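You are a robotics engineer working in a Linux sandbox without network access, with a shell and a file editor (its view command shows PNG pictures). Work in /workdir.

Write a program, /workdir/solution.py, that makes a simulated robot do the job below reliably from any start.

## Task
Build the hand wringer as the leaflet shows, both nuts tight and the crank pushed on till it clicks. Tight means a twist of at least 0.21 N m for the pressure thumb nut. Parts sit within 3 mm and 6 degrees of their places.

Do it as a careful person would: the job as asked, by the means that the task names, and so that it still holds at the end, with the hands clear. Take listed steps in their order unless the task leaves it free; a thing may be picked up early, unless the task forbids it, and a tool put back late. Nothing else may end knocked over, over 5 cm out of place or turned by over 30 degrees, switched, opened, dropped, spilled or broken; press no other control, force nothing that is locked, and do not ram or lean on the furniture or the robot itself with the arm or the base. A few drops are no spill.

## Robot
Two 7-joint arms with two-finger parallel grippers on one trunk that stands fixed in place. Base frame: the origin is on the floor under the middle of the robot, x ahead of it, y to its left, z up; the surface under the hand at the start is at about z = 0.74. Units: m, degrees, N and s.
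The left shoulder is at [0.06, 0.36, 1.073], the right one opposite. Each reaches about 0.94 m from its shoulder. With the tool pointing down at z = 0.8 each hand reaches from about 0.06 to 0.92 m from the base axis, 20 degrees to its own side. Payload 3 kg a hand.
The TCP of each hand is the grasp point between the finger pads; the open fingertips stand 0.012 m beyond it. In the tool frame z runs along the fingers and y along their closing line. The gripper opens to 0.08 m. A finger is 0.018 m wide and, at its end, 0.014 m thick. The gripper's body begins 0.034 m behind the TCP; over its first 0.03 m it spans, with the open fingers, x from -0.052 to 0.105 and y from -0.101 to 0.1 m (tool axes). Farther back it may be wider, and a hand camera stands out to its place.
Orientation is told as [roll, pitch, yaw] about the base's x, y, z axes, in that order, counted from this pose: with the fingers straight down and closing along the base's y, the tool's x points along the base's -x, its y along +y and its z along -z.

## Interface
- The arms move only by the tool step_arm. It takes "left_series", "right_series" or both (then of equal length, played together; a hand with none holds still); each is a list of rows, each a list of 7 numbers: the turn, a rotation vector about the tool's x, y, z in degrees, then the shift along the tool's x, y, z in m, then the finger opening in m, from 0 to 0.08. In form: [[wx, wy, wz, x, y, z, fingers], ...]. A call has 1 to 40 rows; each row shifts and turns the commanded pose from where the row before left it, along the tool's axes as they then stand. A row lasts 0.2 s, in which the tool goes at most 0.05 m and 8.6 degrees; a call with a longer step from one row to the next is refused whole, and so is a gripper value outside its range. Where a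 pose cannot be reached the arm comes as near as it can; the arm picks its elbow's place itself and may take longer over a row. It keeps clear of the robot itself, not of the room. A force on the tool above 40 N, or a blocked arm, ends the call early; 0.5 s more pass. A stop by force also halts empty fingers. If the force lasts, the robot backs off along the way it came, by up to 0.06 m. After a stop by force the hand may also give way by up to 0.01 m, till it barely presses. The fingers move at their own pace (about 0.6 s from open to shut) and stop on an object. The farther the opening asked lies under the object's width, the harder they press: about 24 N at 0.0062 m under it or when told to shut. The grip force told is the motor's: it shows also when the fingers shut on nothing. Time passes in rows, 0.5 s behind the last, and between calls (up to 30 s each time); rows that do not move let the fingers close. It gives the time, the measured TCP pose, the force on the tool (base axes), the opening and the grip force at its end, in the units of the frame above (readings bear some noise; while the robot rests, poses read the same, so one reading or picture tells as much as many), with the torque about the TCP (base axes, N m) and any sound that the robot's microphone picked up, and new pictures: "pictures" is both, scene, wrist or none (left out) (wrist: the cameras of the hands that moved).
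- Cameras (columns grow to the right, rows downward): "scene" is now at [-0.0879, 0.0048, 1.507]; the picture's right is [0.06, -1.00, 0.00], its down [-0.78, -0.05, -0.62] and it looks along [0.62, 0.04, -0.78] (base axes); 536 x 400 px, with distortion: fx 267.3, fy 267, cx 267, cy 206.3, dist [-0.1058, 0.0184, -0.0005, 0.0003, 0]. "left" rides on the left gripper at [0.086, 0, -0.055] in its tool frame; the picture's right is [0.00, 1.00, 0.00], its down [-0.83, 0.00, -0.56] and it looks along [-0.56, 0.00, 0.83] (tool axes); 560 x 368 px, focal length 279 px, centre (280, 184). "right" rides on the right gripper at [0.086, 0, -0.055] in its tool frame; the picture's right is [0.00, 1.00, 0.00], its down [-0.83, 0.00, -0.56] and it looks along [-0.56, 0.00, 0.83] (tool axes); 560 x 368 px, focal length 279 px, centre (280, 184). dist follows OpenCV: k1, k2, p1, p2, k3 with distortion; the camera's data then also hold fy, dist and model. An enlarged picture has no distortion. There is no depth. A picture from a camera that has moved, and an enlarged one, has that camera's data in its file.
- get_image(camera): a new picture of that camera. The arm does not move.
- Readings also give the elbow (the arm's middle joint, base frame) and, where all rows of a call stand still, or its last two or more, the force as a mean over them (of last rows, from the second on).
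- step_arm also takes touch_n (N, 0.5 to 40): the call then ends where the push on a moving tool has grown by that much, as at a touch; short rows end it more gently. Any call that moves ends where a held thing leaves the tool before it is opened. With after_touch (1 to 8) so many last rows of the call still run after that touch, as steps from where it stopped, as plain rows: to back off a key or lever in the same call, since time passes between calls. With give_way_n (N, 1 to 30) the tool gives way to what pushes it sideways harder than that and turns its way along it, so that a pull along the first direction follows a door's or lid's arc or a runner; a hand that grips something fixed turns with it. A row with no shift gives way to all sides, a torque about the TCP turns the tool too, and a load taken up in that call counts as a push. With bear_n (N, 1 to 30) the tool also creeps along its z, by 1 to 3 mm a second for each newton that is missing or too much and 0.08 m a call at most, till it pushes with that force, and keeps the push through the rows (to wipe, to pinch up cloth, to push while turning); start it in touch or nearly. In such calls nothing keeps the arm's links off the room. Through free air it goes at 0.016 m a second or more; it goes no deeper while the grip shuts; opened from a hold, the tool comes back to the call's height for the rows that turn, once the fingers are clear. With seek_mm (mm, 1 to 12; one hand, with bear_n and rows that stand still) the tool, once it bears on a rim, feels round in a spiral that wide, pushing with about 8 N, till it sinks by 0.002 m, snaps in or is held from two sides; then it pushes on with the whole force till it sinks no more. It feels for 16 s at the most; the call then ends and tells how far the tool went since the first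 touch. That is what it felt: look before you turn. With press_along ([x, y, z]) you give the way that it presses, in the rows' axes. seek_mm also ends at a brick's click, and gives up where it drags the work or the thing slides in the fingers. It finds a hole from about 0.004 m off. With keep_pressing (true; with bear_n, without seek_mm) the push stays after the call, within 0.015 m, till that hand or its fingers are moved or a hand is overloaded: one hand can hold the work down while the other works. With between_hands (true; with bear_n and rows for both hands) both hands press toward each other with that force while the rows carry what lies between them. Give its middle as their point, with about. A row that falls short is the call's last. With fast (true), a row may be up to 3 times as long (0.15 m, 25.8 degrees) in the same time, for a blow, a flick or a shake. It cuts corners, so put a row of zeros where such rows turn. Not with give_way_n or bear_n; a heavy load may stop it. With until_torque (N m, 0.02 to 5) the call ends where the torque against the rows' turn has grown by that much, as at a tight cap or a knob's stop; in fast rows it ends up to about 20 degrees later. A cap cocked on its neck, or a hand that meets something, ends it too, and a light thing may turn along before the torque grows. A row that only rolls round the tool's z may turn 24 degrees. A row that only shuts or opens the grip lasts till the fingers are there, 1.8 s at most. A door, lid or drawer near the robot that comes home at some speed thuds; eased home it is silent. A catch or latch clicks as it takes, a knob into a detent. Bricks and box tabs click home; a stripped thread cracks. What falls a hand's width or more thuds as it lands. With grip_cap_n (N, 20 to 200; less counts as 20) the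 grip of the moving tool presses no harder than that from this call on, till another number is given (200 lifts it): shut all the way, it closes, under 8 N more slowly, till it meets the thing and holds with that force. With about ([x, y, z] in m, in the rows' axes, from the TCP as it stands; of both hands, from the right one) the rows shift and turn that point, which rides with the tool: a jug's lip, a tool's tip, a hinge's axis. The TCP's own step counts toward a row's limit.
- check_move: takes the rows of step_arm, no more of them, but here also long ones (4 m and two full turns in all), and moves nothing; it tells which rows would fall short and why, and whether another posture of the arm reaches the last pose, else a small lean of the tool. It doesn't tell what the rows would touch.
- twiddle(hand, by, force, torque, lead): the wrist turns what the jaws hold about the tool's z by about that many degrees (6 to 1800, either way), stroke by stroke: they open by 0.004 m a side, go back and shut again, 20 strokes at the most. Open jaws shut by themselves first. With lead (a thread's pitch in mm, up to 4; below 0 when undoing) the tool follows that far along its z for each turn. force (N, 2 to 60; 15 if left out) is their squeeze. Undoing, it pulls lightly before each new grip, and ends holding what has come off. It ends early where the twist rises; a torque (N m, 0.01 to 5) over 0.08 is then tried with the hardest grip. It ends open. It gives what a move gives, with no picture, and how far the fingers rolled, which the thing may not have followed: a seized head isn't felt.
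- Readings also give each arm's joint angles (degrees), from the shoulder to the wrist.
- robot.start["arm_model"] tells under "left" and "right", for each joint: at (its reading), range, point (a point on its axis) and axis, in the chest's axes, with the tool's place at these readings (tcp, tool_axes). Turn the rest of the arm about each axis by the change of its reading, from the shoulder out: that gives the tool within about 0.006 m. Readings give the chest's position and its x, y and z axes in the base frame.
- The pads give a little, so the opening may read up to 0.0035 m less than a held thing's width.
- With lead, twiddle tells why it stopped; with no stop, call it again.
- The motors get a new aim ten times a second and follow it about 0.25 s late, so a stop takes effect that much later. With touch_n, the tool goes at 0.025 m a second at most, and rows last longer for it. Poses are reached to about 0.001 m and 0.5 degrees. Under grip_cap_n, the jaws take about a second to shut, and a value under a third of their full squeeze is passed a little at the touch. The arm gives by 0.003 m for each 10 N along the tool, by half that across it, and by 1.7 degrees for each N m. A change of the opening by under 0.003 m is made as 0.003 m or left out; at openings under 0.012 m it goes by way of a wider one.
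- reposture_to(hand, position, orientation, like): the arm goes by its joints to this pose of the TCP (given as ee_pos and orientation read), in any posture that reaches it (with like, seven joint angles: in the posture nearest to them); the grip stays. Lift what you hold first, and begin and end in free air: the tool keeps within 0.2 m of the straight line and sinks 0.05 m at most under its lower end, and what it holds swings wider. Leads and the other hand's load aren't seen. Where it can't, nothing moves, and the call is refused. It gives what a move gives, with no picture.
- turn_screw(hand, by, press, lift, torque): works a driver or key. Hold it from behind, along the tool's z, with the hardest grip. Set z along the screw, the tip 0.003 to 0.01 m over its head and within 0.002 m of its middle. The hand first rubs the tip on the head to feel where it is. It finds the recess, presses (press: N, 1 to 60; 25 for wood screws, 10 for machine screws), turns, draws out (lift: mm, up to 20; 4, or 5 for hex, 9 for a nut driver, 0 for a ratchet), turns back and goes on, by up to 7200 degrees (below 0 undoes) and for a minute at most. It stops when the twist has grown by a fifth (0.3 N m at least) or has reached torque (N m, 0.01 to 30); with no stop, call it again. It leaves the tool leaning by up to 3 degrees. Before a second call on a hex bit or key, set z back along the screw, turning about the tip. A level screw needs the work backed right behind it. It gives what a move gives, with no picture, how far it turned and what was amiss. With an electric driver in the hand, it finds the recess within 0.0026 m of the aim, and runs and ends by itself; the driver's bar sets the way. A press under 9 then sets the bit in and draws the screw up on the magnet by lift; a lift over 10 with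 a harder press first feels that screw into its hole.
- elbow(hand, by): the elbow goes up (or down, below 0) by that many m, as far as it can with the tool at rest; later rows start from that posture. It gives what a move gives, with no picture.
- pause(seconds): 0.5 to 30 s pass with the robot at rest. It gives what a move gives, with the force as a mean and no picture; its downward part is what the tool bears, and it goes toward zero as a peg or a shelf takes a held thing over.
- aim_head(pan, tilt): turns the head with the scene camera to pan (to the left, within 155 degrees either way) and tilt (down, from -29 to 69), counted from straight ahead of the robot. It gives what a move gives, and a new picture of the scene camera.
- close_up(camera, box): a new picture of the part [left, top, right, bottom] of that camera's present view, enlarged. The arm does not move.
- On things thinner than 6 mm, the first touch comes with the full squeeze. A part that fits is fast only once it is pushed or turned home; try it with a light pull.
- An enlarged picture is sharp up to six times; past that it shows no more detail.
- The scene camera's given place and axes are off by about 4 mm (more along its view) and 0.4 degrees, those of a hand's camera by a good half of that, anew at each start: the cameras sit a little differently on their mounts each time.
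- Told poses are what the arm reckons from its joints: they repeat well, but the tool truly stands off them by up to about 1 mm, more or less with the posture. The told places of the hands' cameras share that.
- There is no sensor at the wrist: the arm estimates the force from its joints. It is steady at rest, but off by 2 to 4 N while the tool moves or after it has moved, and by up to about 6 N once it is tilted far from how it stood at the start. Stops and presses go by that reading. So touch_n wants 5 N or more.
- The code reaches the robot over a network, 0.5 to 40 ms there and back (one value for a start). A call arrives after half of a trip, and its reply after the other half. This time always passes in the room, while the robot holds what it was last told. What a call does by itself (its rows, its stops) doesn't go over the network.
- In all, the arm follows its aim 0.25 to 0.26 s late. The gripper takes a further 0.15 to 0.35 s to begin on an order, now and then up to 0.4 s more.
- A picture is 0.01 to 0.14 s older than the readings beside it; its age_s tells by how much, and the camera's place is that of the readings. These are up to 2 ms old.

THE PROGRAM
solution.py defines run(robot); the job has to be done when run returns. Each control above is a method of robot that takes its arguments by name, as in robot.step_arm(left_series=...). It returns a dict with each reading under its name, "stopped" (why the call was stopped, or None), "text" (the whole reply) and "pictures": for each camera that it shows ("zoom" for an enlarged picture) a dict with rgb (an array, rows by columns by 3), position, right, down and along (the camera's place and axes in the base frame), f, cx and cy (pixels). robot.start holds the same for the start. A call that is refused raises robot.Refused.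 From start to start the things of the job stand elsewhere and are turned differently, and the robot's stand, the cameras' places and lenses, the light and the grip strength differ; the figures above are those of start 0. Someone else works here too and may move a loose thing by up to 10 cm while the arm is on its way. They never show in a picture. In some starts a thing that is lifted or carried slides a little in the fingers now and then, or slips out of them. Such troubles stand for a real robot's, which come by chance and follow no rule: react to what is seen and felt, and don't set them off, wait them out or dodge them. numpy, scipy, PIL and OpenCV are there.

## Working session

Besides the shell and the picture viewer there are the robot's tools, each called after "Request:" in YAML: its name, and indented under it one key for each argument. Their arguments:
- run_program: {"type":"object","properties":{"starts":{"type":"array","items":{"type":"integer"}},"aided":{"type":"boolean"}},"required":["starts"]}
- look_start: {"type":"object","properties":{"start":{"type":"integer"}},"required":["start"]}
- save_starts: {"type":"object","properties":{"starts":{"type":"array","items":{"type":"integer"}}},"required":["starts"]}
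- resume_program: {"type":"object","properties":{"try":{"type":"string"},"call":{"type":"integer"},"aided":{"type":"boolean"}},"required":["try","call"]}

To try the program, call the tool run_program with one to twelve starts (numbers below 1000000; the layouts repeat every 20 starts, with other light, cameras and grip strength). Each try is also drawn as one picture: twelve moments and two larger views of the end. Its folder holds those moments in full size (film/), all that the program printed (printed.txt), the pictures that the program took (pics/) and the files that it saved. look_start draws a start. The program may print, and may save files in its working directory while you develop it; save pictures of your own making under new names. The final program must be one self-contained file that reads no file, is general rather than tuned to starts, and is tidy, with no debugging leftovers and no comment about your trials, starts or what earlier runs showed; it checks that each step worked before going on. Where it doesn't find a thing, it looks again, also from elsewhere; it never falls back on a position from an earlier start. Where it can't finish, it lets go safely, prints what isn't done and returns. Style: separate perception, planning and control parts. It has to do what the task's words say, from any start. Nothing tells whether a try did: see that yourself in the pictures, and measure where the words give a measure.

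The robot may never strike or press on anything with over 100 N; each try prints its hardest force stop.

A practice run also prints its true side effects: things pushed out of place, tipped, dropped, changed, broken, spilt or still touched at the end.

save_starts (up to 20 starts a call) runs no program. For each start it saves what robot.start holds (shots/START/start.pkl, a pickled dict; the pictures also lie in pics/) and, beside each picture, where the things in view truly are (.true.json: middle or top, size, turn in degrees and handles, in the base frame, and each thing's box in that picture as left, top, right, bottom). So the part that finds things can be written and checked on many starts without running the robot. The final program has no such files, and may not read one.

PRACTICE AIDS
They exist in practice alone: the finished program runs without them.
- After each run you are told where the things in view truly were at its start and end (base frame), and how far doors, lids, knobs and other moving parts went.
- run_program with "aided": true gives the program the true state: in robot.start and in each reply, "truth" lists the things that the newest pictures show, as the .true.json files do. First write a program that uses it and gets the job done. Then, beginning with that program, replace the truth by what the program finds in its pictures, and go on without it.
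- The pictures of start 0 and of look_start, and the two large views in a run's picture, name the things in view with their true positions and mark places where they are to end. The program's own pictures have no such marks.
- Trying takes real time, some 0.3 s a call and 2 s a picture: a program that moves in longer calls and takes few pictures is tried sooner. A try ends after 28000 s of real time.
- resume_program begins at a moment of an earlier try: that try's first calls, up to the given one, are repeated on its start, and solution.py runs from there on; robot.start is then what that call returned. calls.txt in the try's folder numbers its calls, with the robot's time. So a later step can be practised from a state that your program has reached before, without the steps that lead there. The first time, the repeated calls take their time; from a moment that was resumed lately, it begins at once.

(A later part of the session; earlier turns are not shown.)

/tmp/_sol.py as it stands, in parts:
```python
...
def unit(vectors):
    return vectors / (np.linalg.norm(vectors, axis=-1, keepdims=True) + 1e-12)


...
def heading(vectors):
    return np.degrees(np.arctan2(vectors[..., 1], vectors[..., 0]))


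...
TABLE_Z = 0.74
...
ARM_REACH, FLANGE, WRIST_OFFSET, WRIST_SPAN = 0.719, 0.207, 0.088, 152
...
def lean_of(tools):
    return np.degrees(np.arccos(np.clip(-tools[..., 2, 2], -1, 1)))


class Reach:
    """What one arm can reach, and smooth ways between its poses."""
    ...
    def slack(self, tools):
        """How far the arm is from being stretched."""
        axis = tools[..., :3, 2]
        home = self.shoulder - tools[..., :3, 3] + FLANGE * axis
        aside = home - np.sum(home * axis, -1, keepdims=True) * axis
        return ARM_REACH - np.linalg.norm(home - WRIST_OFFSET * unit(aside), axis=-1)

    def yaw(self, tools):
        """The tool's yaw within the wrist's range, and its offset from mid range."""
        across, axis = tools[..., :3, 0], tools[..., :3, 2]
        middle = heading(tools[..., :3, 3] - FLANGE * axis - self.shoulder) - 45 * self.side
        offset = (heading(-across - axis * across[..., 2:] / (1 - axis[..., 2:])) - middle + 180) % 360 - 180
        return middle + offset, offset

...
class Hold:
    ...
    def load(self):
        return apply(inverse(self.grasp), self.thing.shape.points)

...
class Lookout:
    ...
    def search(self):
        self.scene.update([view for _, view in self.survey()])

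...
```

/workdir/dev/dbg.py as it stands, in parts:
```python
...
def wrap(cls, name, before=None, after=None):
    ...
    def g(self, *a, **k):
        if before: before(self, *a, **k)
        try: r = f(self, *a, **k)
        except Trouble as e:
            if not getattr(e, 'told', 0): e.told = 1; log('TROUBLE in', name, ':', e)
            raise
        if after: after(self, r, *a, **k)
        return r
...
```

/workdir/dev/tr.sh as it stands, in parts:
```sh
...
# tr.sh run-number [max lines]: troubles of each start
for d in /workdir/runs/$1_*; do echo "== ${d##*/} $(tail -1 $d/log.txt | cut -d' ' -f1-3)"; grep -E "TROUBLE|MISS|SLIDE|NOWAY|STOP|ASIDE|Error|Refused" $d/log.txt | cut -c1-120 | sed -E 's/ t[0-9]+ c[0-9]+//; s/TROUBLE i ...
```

```bash
cd /workdir; cat > /tmp/r.py <<'E'
exec(open('dev/lib.py').read())
import re,collections
out=pickle.load(open('runs/024_start67/reach.pkl','rb'))
R=Reach('left',[0,0,1.0728])
rows=[]
for t,n,x in out:
    bad='fall short' in x
    hover=t.copy(); hover[2,3]=TABLE_Z+.2
    fl=t[:3,3]-FLANGE*t[:3,2]
    why=re.search(r'row \d+: ([^;(]*)',x).group(1)[-22:] if bad else ''
    rows.append((bad,R.slack(t),R.slack(hover),np.linalg.norm((fl-R.shoulder)[:2]),fl[0],fl[1],lean_of(t),(heading(t[:3,2])-heading(fl-R.shoulder)+180)%360-180,R.yaw(t)[1],why))
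for r in sorted(rows,key=lambda r:r[4])[:95]:
    print('BAD' if r[0] else '   ',*[f'{v:.2f}' for v in r[1:6]],*[f'{v:.0f}' for v in r[6:9]],r[9])
print()
for r in sorted(rows,key=lambda r:r[4])[95:]:
  if r[0]:  print('BAD' if r[0] else '   ',*[f'{v:.2f}' for v in r[1:6]],*[f'{v:.0f}' for v in r[6:9]],r[9])
E
python /tmp/r.py
```

```text
BAD 0.08 0.11 0.69 0.12 -0.33 57 75 -60 uld meet the other arm
BAD 0.10 0.12 0.68 0.14 -0.32 52 104 -31 uld meet the other arm
    0.31 0.34 0.46 0.14 -0.09 56 105 -30 
    0.44 0.52 0.25 0.15 0.13 55 36 -99 
BAD 0.53 0.64 0.14 0.15 0.25 53 51 -84 joint 4 at its end 
BAD 0.53 0.65 0.11 0.16 0.40 47 -9 -144 joint 4 at its end 
BAD 0.50 0.56 0.24 0.17 0.58 46 -93 132 joint 4 at its end 
BAD 0.56 0.67 0.13 0.17 0.42 37 -56 -11  meet the robot's body
BAD 0.52 0.63 0.17 0.17 0.24 51 60 -75 joint 4 at its end 
    0.24 0.28 0.52 0.18 -0.14 55 66 -69 
BAD 0.56 0.64 0.16 0.19 0.27 30 66 111 joint 4 at its end 
BAD 0.01 0.04 0.77 0.20 -0.40 57 107 -28 uld meet the other arm
BAD 0.54 0.63 0.17 0.20 0.27 28 28 73 joint 4 at its end 
BAD 0.48 0.61 0.16 0.20 0.44 44 -10 -145  meet the robot's body
BAD 0.50 0.63 0.16 0.20 0.29 39 5 -130  meet the robot's body
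    0.40 0.42 0.38 0.20 0.01 39 115 -20 
BAD 0.53 0.62 0.18 0.21 0.26 34 43 88 joint 4 at its end 
    0.32 0.37 0.43 0.21 -0.04 49 58 -77 
BAD 0.52 0.60 0.20 0.21 0.24 37 47 -88  meet the robot's body
BAD 0.49 0.57 0.23 0.22 0.19 31 14 -121  meet the robot's body
BAD 0.11 0.14 0.66 0.22 -0.28 46 48 -87 uld meet the other arm
    0.42 0.48 0.31 0.22 0.10 36 17 62 
BAD 0.52 0.60 0.20 0.22 0.24 55 82 -53 joint 4 at its end 
    0.43 0.47 0.33 0.22 0.07 49 108 -27 
BAD 0.53 0.63 0.17 0.22 0.39 34 40 -95  meet the robot's body
    0.33 0.35 0.45 0.22 -0.06 32 71 116 
BAD 0.49 0.56 0.24 0.22 0.19 32 42 -93  meet the robot's body
BAD 0.51 0.61 0.18 0.23 0.43 40 38 -97  meet the robot's body
    0.14 0.15 0.65 0.23 -0.27 29 71 116 
BAD 0.52 0.58 0.22 0.24 0.49 51 -104 121 joint 4 at its end 
BAD 0.49 0.57 0.22 0.24 0.49 35 -19 26 joint 2, 4 at its end 
    0.47 0.50 0.31 0.24 0.11 26 85 -50 
BAD 0.51 0.56 0.24 0.24 0.20 36 87 132 joint 2, 4 at its end 
    0.33 0.35 0.45 0.24 -0.05 26 52 97 
    0.40 0.43 0.36 0.24 0.05 50 135 -0 
    0.08 0.10 0.71 0.25 -0.32 35 78 123 
    0.29 0.30 0.49 0.25 -0.09 44 135 0 
    0.16 0.17 0.63 0.25 -0.24 30 120 -15 
BAD 0.54 0.59 0.21 0.25 0.45 34 -82 143 joint 4 at its end 
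BAD 0.52 0.56 0.24 0.25 0.50 23 -70 -25 joint 2, 4 at its end 
BAD 0.50 0.53 0.27 0.25 0.55 33 -98 -53 joint 2, 4 at its end 
    0.40 0.44 0.36 0.26 0.06 29 34 -101 
    0.46 0.50 0.31 0.26 0.12 26 68 -67 
    0.27 0.29 0.51 0.26 -0.11 48 109 -26 
    0.48 0.54 0.26 0.26 0.20 33 45 90 
    0.46 0.48 0.32 0.26 0.61 30 -101 -56 
    0.47 0.54 0.26 0.26 0.52 32 -37 8 
    0.48 0.52 0.28 0.27 0.16 22 44 89 
    0.16 0.17 0.63 0.27 -0.24 33 92 137 
    0.15 0.17 0.62 0.27 -0.23 26 26 71 
    0.50 0.53 0.27 0.27 0.19 16 41 86 
    0.08 0.11 0.69 0.27 -0.30 44 45 -90 
    0.28 0.34 0.42 0.27 -0.01 52 -6 -141 
    0.44 0.48 0.32 0.27 0.12 32 47 -88 
    0.18 0.18 0.62 0.27 -0.22 27 136 1 
    0.19 0.23 0.56 0.27 -0.16 57 52 -83 
BAD 0.51 0.58 0.21 0.27 0.33 32 37 -98  meet the robot's body
    0.40 0.48 0.30 0.27 0.14 41 -11 -146 
    0.44 0.49 0.32 0.27 0.13 51 90 -45 
    0.39 0.44 0.36 0.28 0.08 30 -9 -144 
    0.08 0.11 0.68 0.28 -0.29 36 11 -124 
    0.47 0.51 0.29 0.28 0.16 41 107 -28 
BAD 0.51 0.56 0.24 0.28 0.26 21 19 64 joint 4 at its end 
    0.35 0.38 0.42 0.28 -0.00 26 57 102 
    0.25 0.27 0.54 0.28 -0.13 44 90 -45 
BAD 0.03 0.04 0.77 0.28 -0.38 24 105 150 uld meet the other arm
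    0.35 0.42 0.37 0.28 0.07 43 -8 -143 
    0.26 0.29 0.50 0.28 -0.09 33 29 74 
    0.45 0.49 0.31 0.28 0.14 31 72 117 
BAD 0.49 0.56 0.24 0.28 0.46 28 -33 12 joint 4 at its end 
    0.48 0.49 0.30 0.28 0.56 16 -106 -61 
    0.42 0.47 0.33 0.29 0.12 29 7 52 
    0.08 0.11 0.67 0.29 -0.27 41 4 -131 
BAD 0.50 0.54 0.26 0.29 0.23 33 81 126 joint 2, 4 at its end 
    0.29 0.31 0.49 0.29 -0.07 30 76 -59 
BAD 0.51 0.54 0.25 0.29 0.46 17 36 81 joint 2, 4 at its end 
    0.23 0.28 0.51 0.29 -0.10 46 32 -103 
    0.31 0.34 0.46 0.29 -0.04 34 58 -77 
    0.50 0.54 0.26 0.30 0.48 25 68 -67 
    0.42 0.42 0.37 0.30 0.65 18 -138 -93 
    0.43 0.46 0.34 0.30 0.11 34 81 -54 
    0.22 0.26 0.54 0.30 -0.12 56 58 -77 
    0.10 0.14 0.63 0.30 -0.22 52 17 -118 
    0.26 0.28 0.51 0.30 -0.09 55 129 -6 
    0.02 0.02 0.77 0.30 -0.37 31 164 -151 
    0.38 0.43 0.37 0.30 0.08 41 54 -81 
    0.09 0.11 0.68 0.31 -0.27 32 -4 41 
BAD 0.50 0.55 0.25 0.31 0.41 19 28 73 joint 2, 4 at its end 
    0.33 0.37 0.42 0.31 0.02 37 40 -95 
    0.48 0.49 0.30 0.31 0.52 26 -120 105 
    0.37 0.45 0.33 0.31 0.14 43 -7 -142 
    0.07 0.10 0.69 0.31 -0.29 33 5 50 
    0.45 0.51 0.29 0.31 0.51 26 7 52 
    0.13 0.15 0.65 0.31 -0.24 35 59 104 
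    0.41 0.44 0.36 0.31 0.11 52 122 -13 

BAD 0.50 0.54 0.26 0.32 0.32 31 82 127  meet the robot's body
BAD 0.47 0.51 0.30 0.33 0.47 32 70 115 joint 2, 4 at its end 
BAD 0.31 0.40 0.36 0.34 0.14 58 8 -127 joint 5 at its end 
BAD 0.36 0.45 0.30 0.36 0.34 55 -4 -139 joint 2, 5 at its end 
BAD 0.35 0.43 0.33 0.38 0.44 51 -3 -138 joint 5 at its end 
BAD 0.01 0.01 0.79 0.79 0.05 16 -142 -97 the arm is stretched
```

```bash
cd /workdir; for d in runs/01[345]_* runs/023_*; do grep -H -B3 -E "left the fingers|has slid" $d/log.txt | grep -E "STOP|TROUBLE" | sed -E 's/runs.//; s/.log.txt//; s/ t[0-9]+ c[0-9]+//; s/the held thing left the tool.*//; s/TROUBLE in//' | cut -c1-110 | tr '\n' ' '; echo; done | grep -v '^$' | cut -c1-700; cat dev/kshow.py | head -30
```

```text
013_start44-[792]   STOP stopped in row 21 (left hand):  013_start44:[792]  lay_down : the rubber buffer left the fingers 
013_start45-[324]   STOP stopped in row 6 (left hand):  013_start45:[324]  lay_down : the lower bearing block left the fingers 013_start45-[538]   STOP stopped in row 3 (left hand):  013_start45:[538]  advance : the lower bearing block left the fingers 
013_start47-[414]   STOP stopped in row 4 (right hand):  013_start47:[414]  advance : the lower bearing block left the fingers 
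014_start42:[564]  advance : the top bar has slid in the fingers 
014_start43-[64]   STOP stopped in row 4 (left hand):  014_start43:[64]  advance : the lower bearing block left the fingers 014_start43:[262]  advance : the middle bearing block has slid in the fingers 
015_start44-[352]   STOP stopped in row 8 (left hand):  015_start44:[352]  advance : the top bearing block left the fingers 
015_start45-[332]   STOP stopped in row 3 (left hand):  015_start45:[332]  advance : the middle bearing block left the fingers 015_start45-[616]   STOP stopped in row 4 (left hand):  015_start45:[616]  advance : the thumb nut left the fingers 
015_start50-[450]   STOP stopped in row 10 (right hand):  015_start50:[450]  advance : the rubber buffer left the fingers 015_start50-[561]   STOP stopped in row 10 (left hand):  015_start50:[561]  advance : the thumb nut left the fingers 
023_start55-[97]   STOP stopped in row 4 (left hand):  023_start55:[97]  advance : the lower bearing block left the fingers 
023_start57-[378]   STOP stopped in row 4 (right hand):  023_start57:[378]  advance : the lower bearing block left the fingers 
023_start59-[127]   STOP stopped in row 3 (left hand):  023_start59:[127]  advance : the drip tray left the fingers 023_start59-[230]  measure_hold : the middle bearing block does not show between the fingers 023_start59:[231]  lay_down : the middle bearing block left the fingers 023_start59:[388]  advance : the top bearing block left the fingers 
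023_start66-[96]   STOP stopped in row 4 (left hand):  023_start66:[96]  advance : the lower bearing block left the fingers 023_start66-[137]   STOP stopped in row 17 (left hand):  023_start66:[137]  advance : the lower bearing block left the fingers 
023_start67-[65]   STOP stopped in row 4 (left hand):  023_start67:[65]  advance : the lower bearing block left the fingers 
# kshow.py run_dir k1 k2 ... -> /tmp/k.png ; overlays of the kept fits
exec(open('/workdir/dev/lib.py').read())
SH={s.name:s for s in list(KIT)+[LEAFLET]}
def kload(run,k):
    f=glob.glob(f'/workdir/runs/{run}/k{int(k):03d}_*')[0]; d=pickle.load(open(f,'rb'))
    d['views']=[View(cv2.imdecode(p['png'],1),p['lens'],p['camera'],[Solid(*b) for b in p['blinds']],p['tint']) for p in d['views']]
    if 'shape' in d: d['shape']=SH[d['shape']]
    d['others']=[Solid(*o) for o in d.get('others',[])]; d['name']=os.path.basename(f)[:-4]
    return d
if __name__=='__main__':
    ims=[]
    for a in sys.argv[2:]:
        k=a.rstrip('wpn'); d=kload(sys.argv[1],k); v=d['views'][-1 if 'w' in a else 0]
        im=overlay(v,[] if 'n' in a else [(d['shape'],d['prior' if 'p' in a else 'pose'])],zoom=1.4,crop=False,others=d['others'])
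        cv2.putText(im,d['name']+a[len(k):],(5,18),0,0.6,(0,0,255),2); ims.append(im)
    sheet(ims,'/tmp/k.png')
```

```bash
cd /workdir; python dev/kshow.py 023_start66 37 37w; cat src/20_vision.py
```

```text
# ---------------------------------------------------------------- perception: pictures and model fits

def colour_features(rgb):
    logs = np.log(cv2.GaussianBlur(rgb, (0, 0), 0.8) + 4)
    return np.dstack([logs[..., 0] - logs[..., 1], logs[..., 1] - logs[..., 2], logs.mean(2)])


def likeness(features, colour):
    mean, spread = np.float32(colour[0]), np.float32(colour[1])
    return np.exp(-0.5 * np.sum(((features - mean[:features.shape[2]]) / spread[:features.shape[2]]) ** 2, 2))


def gradient_products(rgb):
    logs = np.log(cv2.GaussianBlur(rgb, (0, 0), 1.0) + 25)
    gx, gy = (cv2.Sobel(logs, cv2.CV_32F, *order) / 8 for order in ((1, 0), (0, 1)))
    return np.sum(gx * gx, 2), np.sum(gx * gy, 2), np.sum(gy * gy, 2)


def wood_tint(rgb):
    """The hue of the table's wood in a picture that shows much of it."""
    features = colour_features(rgb)[::4, ::4]
    red, yellow, light = features.transpose(2, 0, 1)
    woody = (red > 0.06) & (red < 0.35) & (yellow > 0.14) & (yellow < 0.5) & (light > 4.5)
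    return np.median(features[woody], 0)[:2] if woody.any() else np.float32([0.16, 0.27])


class View:
    """A picture with its camera's pose; blinds are the solids of the hand in front of it."""

    def __init__(self, rgb, lens, camera, blinds, tint):
        self.rgb, self.camera, self.blinds, self.tint = rgb.astype(np.float32), camera, blinds, tint
        self.f, self.centre = lens[0], np.array(lens[1:]) - 0.5
        self.eye = camera[:3, 3]
        self.extent = np.array(rgb.shape[1::-1])
        self.cache = {}

    def remount(self, correction):
        self.camera = self.camera @ correction
        self.eye = self.camera[:3, 3]

    def cached(self, key, make):
        """Keeps the layers that were used last."""
        value = self.cache.pop(key) if key in self.cache else make()
        self.cache = {**dict(list(self.cache.items())[-9:]), key: value}
        return value

    def to_camera(self, points):
        return (points - self.eye) @ self.camera[:3, :3]

    def project(self, points):
        local = self.to_camera(points)
        return self.f * local[..., :2] / np.maximum(local[..., 2:], 1e-3) + self.centre

    def shows(self, pixels, border=2):
        return np.all((pixels >= border) & (pixels < self.extent - 1 - border), -1)

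    def pixels_per_metre(self, point):
        return self.f / max(0.03, self.to_camera(point)[2])

    def normals(self, points, tangents):
        along = unit(self.project(points + 1e-4 * tangents) - self.project(points))
        return np.c_[-along[:, 1], along[:, 0]]

    def silhouette(self, solids, grown=0):
        """A mask of the pixels that the solids cover."""
        mask = np.zeros(self.rgb.shape[:2], np.uint8)
        for solid in solids:
            points = solid.surface(solid.half.max())
            points = points[self.to_camera(points)[:, 2] > 0.01]
            if len(points) > 2:
                cv2.fillConvexPoly(mask, cv2.convexHull(np.round(self.project(points)).astype(np.int32)), 1)
        return cv2.dilate(mask, np.ones((2 * grown + 1,) * 2, np.uint8)) > 0

    @property
    def clear(self):
        """Where the fingers do not cover the picture."""
        return self.cached("clear", lambda: ~self.silhouette(self.blinds, 3))

    @property
    def features(self):
        """Colours relative to the wood, with the uneven light taken out."""
        def make():
            features = colour_features(self.rgb) - np.float32([*self.tint, 0])
            small = features[::8, ::8]
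            wood, blue = (likeness(small[..., :2], colour) * self.clear[::8, ::8] for colour in (WOOD, BLUE))
            light, weight = wood * small[..., 2] + blue * (small[..., 2] - BLUE[0][2]), wood + blue
            overall = (light.sum() + 5.0) / (weight.sum() + 1)
            light, weight = (cv2.GaussianBlur(a.astype(np.float32), (0, 0), 6) for a in (light, weight))
            features[..., 2] -= cv2.resize((light + 0.02 * overall) / (weight + 0.02), tuple(self.extent))
            return features
        return self.cached("features", make)

    def colour_map(self, colour):
        """How likely each pixel has this colour rather than that of the table or a board."""
        def make():
            ground = self.cached("ground", lambda: [likeness(self.features, c) for c in (WOOD, BLUE)])
            own = likeness(self.features, colour)
            others = sum(g for g, c in zip(ground, (WOOD, BLUE)) if c is not colour)
            return (own / (own + others + 0.04) * self.clear).astype(np.float32)
        return self.cached(colour, make)

    @property
    def detail(self):
        """How much the surroundings of each pixel have edges that run more than one way (0 to 1)."""
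        def make():
            xx, xy, yy = (cv2.GaussianBlur(a * self.clear, (0, 0), 10) for a in gradient_products(self.rgb))
            weaker = np.maximum(xx + yy - np.hypot(xx - yy, 2 * xy), 0) / 2
            return weaker / (weaker + 0.025 ** 2)
        return self.cached("detail", make)

    def edge_maps(self, corner, far_corner, pooling):
        """Edge strength in eight directions over a part of the picture, pooled and blurred."""
        xx, xy, yy = gradient_products(self.rgb[corner[1]:far_corner[1], corner[0]:far_corner[0]])
        power = np.hypot(xx - yy, 2 * xy)
        strength, direction = power / (power + 0.035 ** 2), np.arctan2(2 * xy, xx - yy) * np.float32(4 / np.pi)
        maps = []
        for index in range(8):
            layer = strength * np.clip(1.6 - np.abs((direction - index + 4) % 8 - 4), 0, 1)
            layer = cv2.dilate(layer, np.ones((pooling | 1,) * 2, np.uint8))[pooling // 2::pooling, pooling // 2::pooling]
            maps.append(cv2.GaussianBlur(layer, (0, 0), 0.7))
        return np.array(maps)

    def find_edges(self, pixels, normals, reach):
        """Offset along each normal to the likeliest edge within reach, and its strength (0 to 1)."""
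        step = max(0.5, reach / 12)
        offsets = step * np.arange(-int(reach / step) - 3, int(reach / step) + 4)
        blur = max(0.7, round(step))
        smooth = self.cached(("smooth", blur), lambda: cv2.GaussianBlur(self.rgb, (0, 0), blur))
        lines = pixels[:, None] + offsets[:, None] * normals[:, None]
        sideways = np.c_[normals[:, 1], -normals[:, 0]][:, None]
        profile = sum(cv2.remap(smooth, (lines + k * sideways).astype(np.float32), None, cv2.INTER_LINEAR,
                                borderMode=cv2.BORDER_REPLICATE) for k in (-1.2, 0, 1.2)) / 3
        slope = np.linalg.norm(profile[:, 4:] - profile[:, :-4], axis=2) / (4 * step)
        before, peak, after = slope[:, :-2], slope[:, 1:-1], slope[:, 2:]
        contrast = peak * max(1.0, step) / (profile[:, 3:-3].mean(2) + 25)
        strength = contrast ** 2 / (contrast ** 2 + 0.04 ** 2) * ((peak >= before) & (peak > after))
        best = np.argmax(strength * contrast ** 0.25 * np.exp(-0.5 * (offsets[3:-3] / (0.7 * reach)) ** 2), 1)
        chosen = np.arange(len(best)), best
        fraction = 0.5 * (before - after)[chosen] / np.minimum((before - 2 * peak + after)[chosen], -1e-6)
        return offsets[3:-3][best] + step * np.clip(fraction, -0.5, 0.5), strength[chosen]


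def visible_outline(view, shape, pose, others=()):
    points, tangents = shape.outline(pose, view.eye)
    seen = view.shows(view.project(points), 4)
    for solid in (*view.blinds, *others):
        seen &= ~solid.hides(points, view.eye, 0.4 * MM)
    return points[seen], tangents[seen]


def colour_probes(view, shape, pose, margin):
    """Points that show within the coloured solid's silhouette, and others just round it."""
    points = apply(pose, shape.hull)
    rim = points[cv2.convexHull(view.project(points).astype(np.float32), returnPoints=False).ravel()]
    rim = polyline(np.vstack([rim, rim[:1]]) / MM, shape.size / MM / 10)
    middle, sight = rim[:, :3].mean(0), unit(rim[:, :3] - view.eye)
    outward = unit(np.cross(rim[:, 3:], sight))
    outward *= np.sign(np.sum(outward * (rim[:, :3] - middle), 1))[:, None]
    inside = np.vstack([middle + share * (rim[:, :3] - middle) for share in (0.45, 0.8)])
    return inside, rim[:, :3] + margin * outward


def scan(view, shape, poses, shifts, tolerance, colour_weight=1.0, others=()):
    """For each pose the shift that matches the picture best: a list of (score, pose), best first."""
    scale = view.pixels_per_metre(poses[0][:3, 3])
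    pooling = max(1, round(tolerance * scale / 1.5))
    corners = np.vstack([apply(pose, thinned(shape.points, 60)) for pose in poses])
    reach = np.linalg.norm(shifts, axis=1).max() * scale * 1.3 + 6 * pooling + 10
    corner = np.clip(view.project(corners).min(0) - reach, 0, view.extent - 1).astype(int)
    far_corner = np.clip(view.project(corners).max(0) + reach, 0, view.extent).astype(int)
    if np.any(far_corner - corner < 4 * pooling):
        return []
    edges = view.edge_maps(corner, far_corner, pooling)
    pooled = np.s_[corner[1] + pooling // 2:far_corner[1]:pooling, corner[0] + pooling // 2:far_corner[0]:pooling]
    clear = np.pad(view.clear[pooled], 1).astype(np.float32)
    colour = np.pad(view.colour_map(shape.colour)[pooled], 1) if colour_weight else clear
    edges = np.pad(edges, ((0, 0), (1, 1), (1, 1))) * clear
    offsets = (shifts @ view.camera[:3, :3]).astype(np.float32)[:, None]
    origin = ((view.centre - corner - pooling // 2) / pooling + 1.5).astype(np.float32)

    def mean_at(layers, points, first=0):
        local = view.to_camera(points).astype(np.float32) + offsets
        zoom = np.float32(view.f / pooling) / np.maximum(local[..., 2], 0.01)
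        column = np.clip((local[..., 0] * zoom + origin[0]).astype(np.int32), 0, clear.shape[1] - 1)
        row = np.clip((local[..., 1] * zoom + origin[1]).astype(np.int32), 0, clear.shape[0] - 1)
        index = row * clear.shape[1] + column
        return layers.take(index + first * clear.size).sum(1) / (clear.take(index).sum(1) + 0.1 * len(points))

    results = []
    for pose in poses:
        points, tangents = shape.outline(pose, view.eye)
        seen = np.ones(len(points), bool)
        for solid in others:
            seen &= ~solid.hides(points, view.eye)
        points, tangents = thinned(points[seen], 160), thinned(tangents[seen], 160)
        if len(points) < 10:
            continue
        normals = view.normals(points, tangents)
        score = mean_at(edges, points, np.round(np.arctan2(normals[:, 1], normals[:, 0]) * 8 / np.pi).astype(int) % 8)
        if colour_weight:
            inside, outside = colour_probes(view, shape, pose, 0.8 * tolerance + 1.5 * MM)
            score = score + colour_weight * (mean_at(colour, inside) - 0.7 * mean_at(colour, outside))
        results.append((float(score.max()), shift(shifts[score.argmax()]) @ pose))
    return sorted(results, key=lambda result: -result[0])


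def stiffness(shifts_mm, turns_degrees, frame=np.eye(4)):
    """Weights that hold a fit to its prior, from the spreads along and about the frame's axes."""
    spreads = np.r_[np.broadcast_to(shifts_mm, 3) * MM, np.radians(np.broadcast_to(turns_degrees, 3))]
    axes = np.kron(np.eye(2), frame[:3, :3])
    return axes @ np.diag(spreads ** -2.0) @ axes.T


@dataclass(eq=False)
class Fit:
    """A fitted pose; support is the share of its edges found, weights its inverse covariance."""
    pose: np.ndarray
    support: float = 0.0
    count: int = 0
    weights: np.ndarray = None


def refine(views, shape, pose, hold, reach, prior=None, others=()):
    """Draws the model's edges onto those in the pictures, starting within reach (m) of them."""
    prior = pose if prior is None else prior
    for share in (1.0, 0.7, 0.45, 0.25, 0.1, 0.0):
        slopes, misses, trusts, scales = [], [], [], []
        for view in views:
            points, tangents = visible_outline(view, shape, pose, others)
            if len(points) < 5:
                continue
            scale = view.pixels_per_metre(pose[:3, 3])
            pixels_reach = max(share * reach * scale, 2.5, 0.6 * MM * scale)
            normals, local = view.normals(points, tangents), view.to_camera(points)
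            miss, strength = view.find_edges(view.project(points), normals, pixels_reach)
            across = np.c_[normals, -np.sum(normals * local[:, :2], 1) / local[:, 2]] * view.f / local[:, 2:]
            across = across @ view.camera[:3, :3].T
            slopes.append(np.c_[across, np.cross(points - pose[:3, 3], across)])
            misses.append(miss)
            trusts.append(strength)
            scales.append(np.full(len(miss), pixels_reach / 3))
        if not slopes:
            return Fit(pose)
        slopes, misses, trusts, scales = map(np.concatenate, (slopes, misses, trusts, scales))
        step, off = np.zeros(6), difference(pose, prior)
        for widening in (3, 1.5, 1, 1):
            weight = trusts / (1 + ((misses - slopes @ step) / (widening * scales)) ** 2) ** 2 / (1.5 * scales) ** 2
            weights = slopes.T @ (slopes * weight[:, None])
            step = np.linalg.solve(weights + hold, slopes.T @ (weight * misses) - hold @ off)
        pose = nudged(pose, step)
    found = trusts * np.exp(-0.5 * ((misses - slopes @ step) / (1.5 * scales)) ** 2)
    return Fit(pose, float(found.mean()), len(found), weights)


def track(views, shape, pose, shifts_mm, turns_degrees, frame=np.eye(4), others=()):
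    """Fits the shape near the pose, searching twice as far as the spreads along and about the frame's axes."""
    windows = 2 * MM * np.broadcast_to(shifts_mm, 3)
    tolerance = max(MM, windows.max() / 8)
    shifts = grid(*[steps(-w, w, tolerance) if w > 2.5 * MM else [0] for w in windows]) @ frame[:3, :3].T
    loosest = np.argmax(turns_degrees)
    swing, step = 2 * turns_degrees[loosest], np.degrees(3 * tolerance / shape.size)
    poses = [turned(pose, frame[:3, loosest], a) for a in (steps(-swing, swing, step) if swing > step else [0])]
    starts = [pose] + [start for _, start in scan(views[0], shape, poses, shifts, tolerance, 0, others)[:2]]
    hold = stiffness(shifts_mm, turns_degrees, frame)
    fits = [refine(views, shape, start, hold, 1.5 * tolerance, pose, others) for start in starts]
    return max(fits, key=lambda fit: fit.support + 0.03 * (fit is fits[0]))


def tempered(view, shape, seen, expected, pivot):
    """The seen pose drawn toward the expected one in depth and about the pivot axis, as far as they agree otherwise."""
    middle = visible_outline(view, shape, seen)[0].mean(0)
    sight, change = unit(middle - view.eye), expected @ inverse(seen)
    offset, swing = apply(change, middle) - middle, difference(change, np.eye(4))[3:] @ pivot
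    aside = np.linalg.norm(np.cross(offset, sight))
    trust = 0.85 / (1 + (aside / (1.5 * MM)) ** 4 + (swing * shape.size / (4.5 * MM)) ** 4)
    return nudged(shift(middle), trust * np.r_[(offset @ sight) * sight, swing * pivot]) @ shift(-middle) @ seen


def over(place, seen, eye):
    """The seen pose slid along the line of sight, where a picture tells least, to stand over or on the place."""
    sight, offset = unit(seen[:3, 3] - eye), (seen - place)[:3, 3]
    slide = -(offset[:2] @ sight[:2]) / (sight[:2] @ sight[:2] + 0.06)
    return shift(np.clip(slide, -5 * MM, 5 * MM) * sight) @ seen


def hand_eye(views, bed):
    """The correction to a camera's told pose that makes its pictures of the bed agree, and the bed's pose."""
    fits = [track([view], BED, bed, (6, 6, 4), (0.4, 0.4, 1.5)) for view in views]
    pairs = [(view, refine([view], BED, fit.pose, stiffness(6, 2), 2 * MM)) for view, fit in zip(views, fits)]
    pairs = [(view, fit) for view, fit in pairs if fit.support > 0.55]
    arm_error = np.linalg.inv(stiffness(0.5, 0.08))
    roots = [np.linalg.cholesky(np.linalg.inv(np.linalg.inv(fit.weights + np.eye(6)) + arm_error)).T for _, fit in pairs]
    spreads = np.r_[np.array([3, 3, 4]) * MM, np.radians([0.3, 0.3, 0.3]), np.array([10, 10, 0.5]) * MM, np.radians(3)]

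    def unpack(scaled):
        values = scaled * spreads
        return nudged(np.eye(4), values[:6]), nudged(bed, np.r_[values[6:9], 0, 0, values[9]])

    def misfit(scaled):
        correction, pose = unpack(scaled)
        return np.concatenate([root @ difference(view.camera @ correction @ inverse(view.camera) @ fit.pose, pose)
                               for (view, fit), root in zip(pairs, roots)] + [scaled])

    return unpack(least_squares(misfit, np.zeros(10), loss="soft_l1", f_scale=2).x) if len(pairs) > 1 else None
```

View /tmp/k.png

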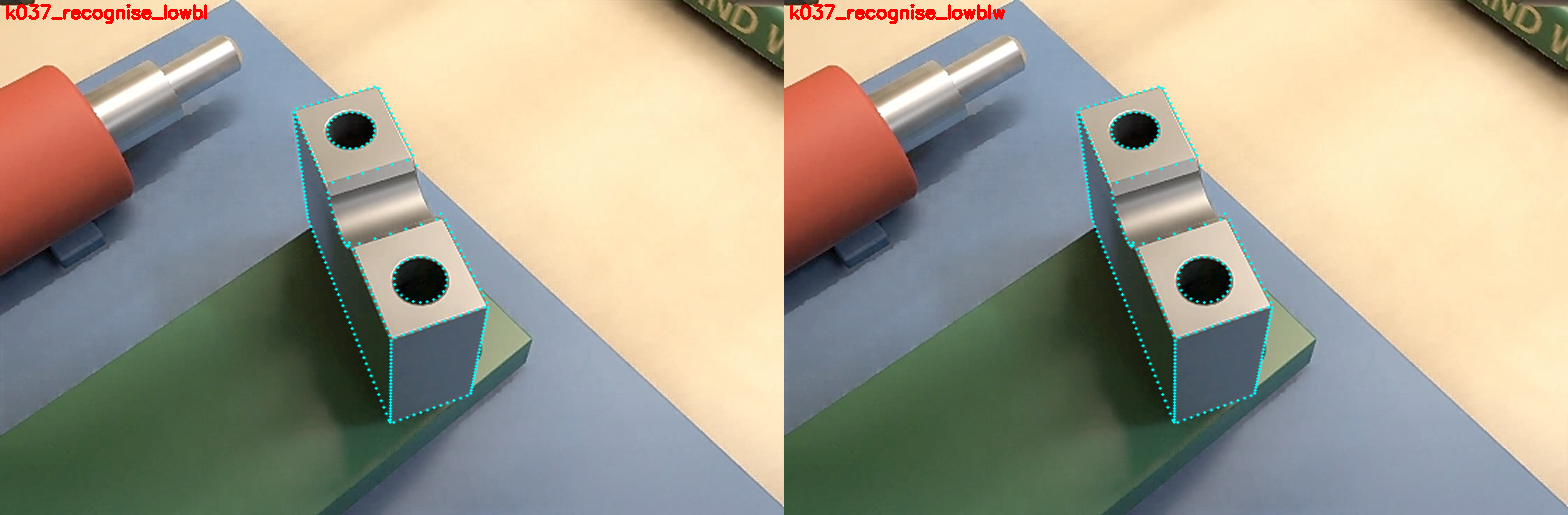

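```bash
cd /workdir; sed -n 1,176p src/00_geometry.py | grep -v '^$'; cat dev/ed.py
```

```text
"""Builds the hand wringer of the leaflet with a two-armed robot.
Sections: geometry, models, perception, planning, control, the job.
A pose is a 4x4 matrix in the base frame; lengths are in m unless a table says mm.
"""
import contextlib
import heapq
import itertools
from dataclasses import dataclass, field, replace
from functools import cached_property
import cv2
import numpy as np
from scipy.optimize import least_squares
from scipy.spatial import cKDTree
from scipy.spatial.transform import Rotation
cv2.setNumThreads(1)
# ---------------------------------------------------------------- geometry
MM = 1e-3
X, Y, Z = np.eye(3)
def shift(vector):
    pose = np.eye(4)
    pose[:3, 3] = vector
    return pose
def turn(axis, degrees):
    pose = np.eye(4)
    pose[:3, :3] = cv2.Rodrigues(np.radians(degrees) * np.asarray(axis, float))[0]
    return pose
def at_mm(x=0.0, y=0.0, z=0.0):
    return shift(np.array([x, y, z]) * MM)
def inverse(pose):
    return np.linalg.inv(pose)
def apply(pose, points):
    return points @ pose[:3, :3].T + pose[:3, 3]
def unit(vectors):
    return vectors / (np.linalg.norm(vectors, axis=-1, keepdims=True) + 1e-12)
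def moved_to(pose, position):
    result = pose.copy()
    result[:3, 3] = position
    return result
def raised(pose, height):
    return shift(Z * height) @ pose
def turned(pose, axis, degrees):
    """The pose turned about its own origin, round an axis given in the base frame."""
    return moved_to(turn(axis, degrees) @ pose, pose[:3, 3])
def nudged(pose, step):
    """The pose after a step (shift, rotation vector) along the base axes."""
    return shift(step[:3]) @ turned(pose, step[3:], np.degrees(1.0))
def difference(pose, reference):
    """The step that takes reference to pose."""
    rotation = Rotation.from_matrix(pose[:3, :3] @ reference[:3, :3].T)
    return np.r_[pose[:3, 3] - reference[:3, 3], rotation.as_rotvec()]
def distance(pose, other):
    return float(np.linalg.norm(pose[:3, 3] - other[:3, 3]))
def angle(pose, other):
    cosine = (np.sum(pose[:3, :3] * other[:3, :3]) - 1) / 2
    return float(np.degrees(np.arccos(np.clip(cosine, -1, 1))))
def heading(vectors):
    return np.degrees(np.arctan2(vectors[..., 1], vectors[..., 0]))
def steps(low, high, step):
    """Evenly spaced values from low to high, no farther apart than step."""
    return np.linspace(low, high, int(np.ceil((high - low) / step - 1e-9)) + 1)
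def grid(*axes):
    return np.stack(np.meshgrid(*axes, indexing="ij"), -1).reshape(-1, len(axes))
def thinned(array, count):
    return array[np.linspace(0, len(array) - 1, min(count, len(array))).astype(int)]
@dataclass(eq=False)
class Solid:
    """A box, or (round) a cylinder along its own z."""
    pose: np.ndarray
    half: np.ndarray
    round: bool = False
    def placed(self, pose):
        return Solid(pose @ self.pose, self.half, self.round)
    def local(self, points):
        return (points - self.pose[:3, 3]) @ self.pose[:3, :3]
    def gap(self, points):
        """Signed distance of the points from the surface."""
        local = self.local(points)
        over = np.abs(local) - self.half
        if self.round:
            over = np.stack([np.hypot(local[:, 0], local[:, 1]) - self.half[0], over[:, 2]], 1)
        return np.linalg.norm(np.maximum(over, 0), axis=1) + np.minimum(over.max(1), 0)
    def hides(self, points, eye, grown=-0.3 * MM):
        """Whether the solid lies between each point and the eye."""
        start, half = self.local(points), self.half + grown
        way = self.local(eye) - start + 1e-12
        low, high = (-half - start) / way, (half - start) / way
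        enter, leave = np.minimum(low, high).max(1), np.maximum(low, high).min(1)
        if self.round:
            a = np.sum(way[:, :2] ** 2, 1)
            b = np.sum(way[:, :2] * start[:, :2], 1)
            square = b * b - a * (np.sum(start[:, :2] ** 2, 1) - half[0] ** 2)
            root = np.sqrt(np.maximum(square, 0))
            enter, leave = np.maximum(enter, (-b - root) / a), np.minimum(leave, (-b + root) / a)
        return np.maximum(enter, 0) < np.minimum(leave, 1)
    def surface(self, spacing):
        """Points spread over the surface."""
        if self.round:
            around = steps(0, 2 * np.pi, min(spacing / self.half[0], np.pi / 4))[1:]
            turns, heights = grid(around, steps(-self.half[2], self.half[2], spacing)).T
            points = np.c_[self.half[0] * np.cos(turns), self.half[0] * np.sin(turns), heights]
        else:
            points = grid(*[steps(-h, h, spacing) for h in self.half])
            points = points[(np.abs(points) > self.half - 1e-9).any(1)]
        return apply(self.pose, points)
    def flanks(self, eye, spacing):
        """Points and tangents on the two lines that outline a cylinder seen from the eye."""
        seen, radius = self.local(eye), self.half[0]
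        spread = np.arccos(min(1.0, radius / (np.hypot(seen[0], seen[1]) + 1e-9)))
        count = max(1, round(2 * self.half[2] / spacing))
        turns, heights = grid(np.arctan2(seen[1], seen[0]) + np.array([-spread, spread]),
                              ((np.arange(count) + 0.5) / count * 2 - 1) * self.half[2]).T
        points = np.c_[radius * np.cos(turns), radius * np.sin(turns), heights]
        return np.c_[apply(self.pose, points), np.tile(self.pose[:3, 2], (len(points), 1))]
def box(x, y, z):
    """A box from its ranges in mm."""
    ranges = np.array([x, y, z], float) * MM
    return Solid(shift(ranges.mean(1)), np.abs(ranges[:, 1] - ranges[:, 0]) / 2)
def cylinder(start, end, radius):
    """A cylinder between two points, in mm."""
    start, end = np.array(start, float) * MM, np.array(end, float) * MM
    pose = shift((start + end) / 2)
    pose[:3, :3] = Rotation.align_vectors([unit(end - start)], [Z])[0].as_matrix()
    return Solid(pose, np.array([radius * MM, radius * MM, np.linalg.norm(end - start) / 2]), True)
def sub(p,a,b,cnt=1):
    p=F(p); s=open(p).read(); assert a in s,(p,a); open(p,'w').write(s.replace(a,b,cnt))
def between(p,a,b,new):
    p=F(p); s=open(p).read(); i=s.index(a); j=s.index(b,i) if b else len(s); open(p,'w').write(s[:i]+new+s[j:])
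def F(p):
    import glob
    return glob.glob(f'/workdir/src/{p:02d}_*')[0] if isinstance(p,int) else p
```

```bash
cd /workdir; cat > /tmp/r.py <<'E'
exec(open('dev/lib.py').read())
out=pickle.load(open('runs/024_start67/reach.pkl','rb'))
R=Reach('left',[0,0,1.0728])
rows=[]
for t,n,x in out:
    if 'other arm' in x or 'stretched' in x: continue
    hover=t.copy(); hover[2,3]=TABLE_Z+.2
    fl=t[:3,3]-FLANGE*t[:3,2]
    outward=t[:2,2]@unit((fl-R.shoulder)[:2])
    rows.append(('fall short' in x,R.slack(t),R.slack(hover),outward))
a=np.array(rows,float); bad=a[:,0]>0
for k in (0,0.1,0.15,0.2,0.3):
  for th in (0.5,0.52,0.54,0.56,0.6,0.64):
    rej=np.maximum(a[:,1],a[:,2])+k*np.maximum(a[:,3],0)>th
    print(k,th,'missed',(bad&~rej).sum(),'lost',(~bad&rej).sum(),end=' | ')
  print()
E
python /tmp/r.py
```

```text
0 0.5 missed 3 lost 20 | 0 0.52 missed 4 lost 10 | 0 0.54 missed 5 lost 1 | 0 0.56 missed 11 lost 0 | 0 0.6 missed 20 lost 0 | 0 0.64 missed 31 lost 0 | 
0.1 0.5 missed 1 lost 37 | 0.1 0.52 missed 2 lost 26 | 0.1 0.54 missed 5 lost 13 | 0.1 0.56 missed 7 lost 5 | 0.1 0.6 missed 17 lost 0 | 0.1 0.64 missed 21 lost 0 | 
0.15 0.5 missed 0 lost 41 | 0.15 0.52 missed 0 lost 31 | 0.15 0.54 missed 3 lost 22 | 0.15 0.56 missed 6 lost 14 | 0.15 0.6 missed 13 lost 3 | 0.15 0.64 missed 18 lost 0 | 
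0.2 0.5 missed 0 lost 52 | 0.2 0.52 missed 0 lost 38 | 0.2 0.54 missed 1 lost 27 | 0.2 0.56 missed 4 lost 20 | 0.2 0.6 missed 11 lost 7 | 0.2 0.64 missed 18 lost 1 | 
0.3 0.5 missed 0 lost 63 | 0.3 0.52 missed 0 lost 53 | 0.3 0.54 missed 1 lost 48 | 0.3 0.56 missed 1 lost 34 | 0.3 0.6 missed 8 lost 19 | 0.3 0.64 missed 12 lost 12 | 
```

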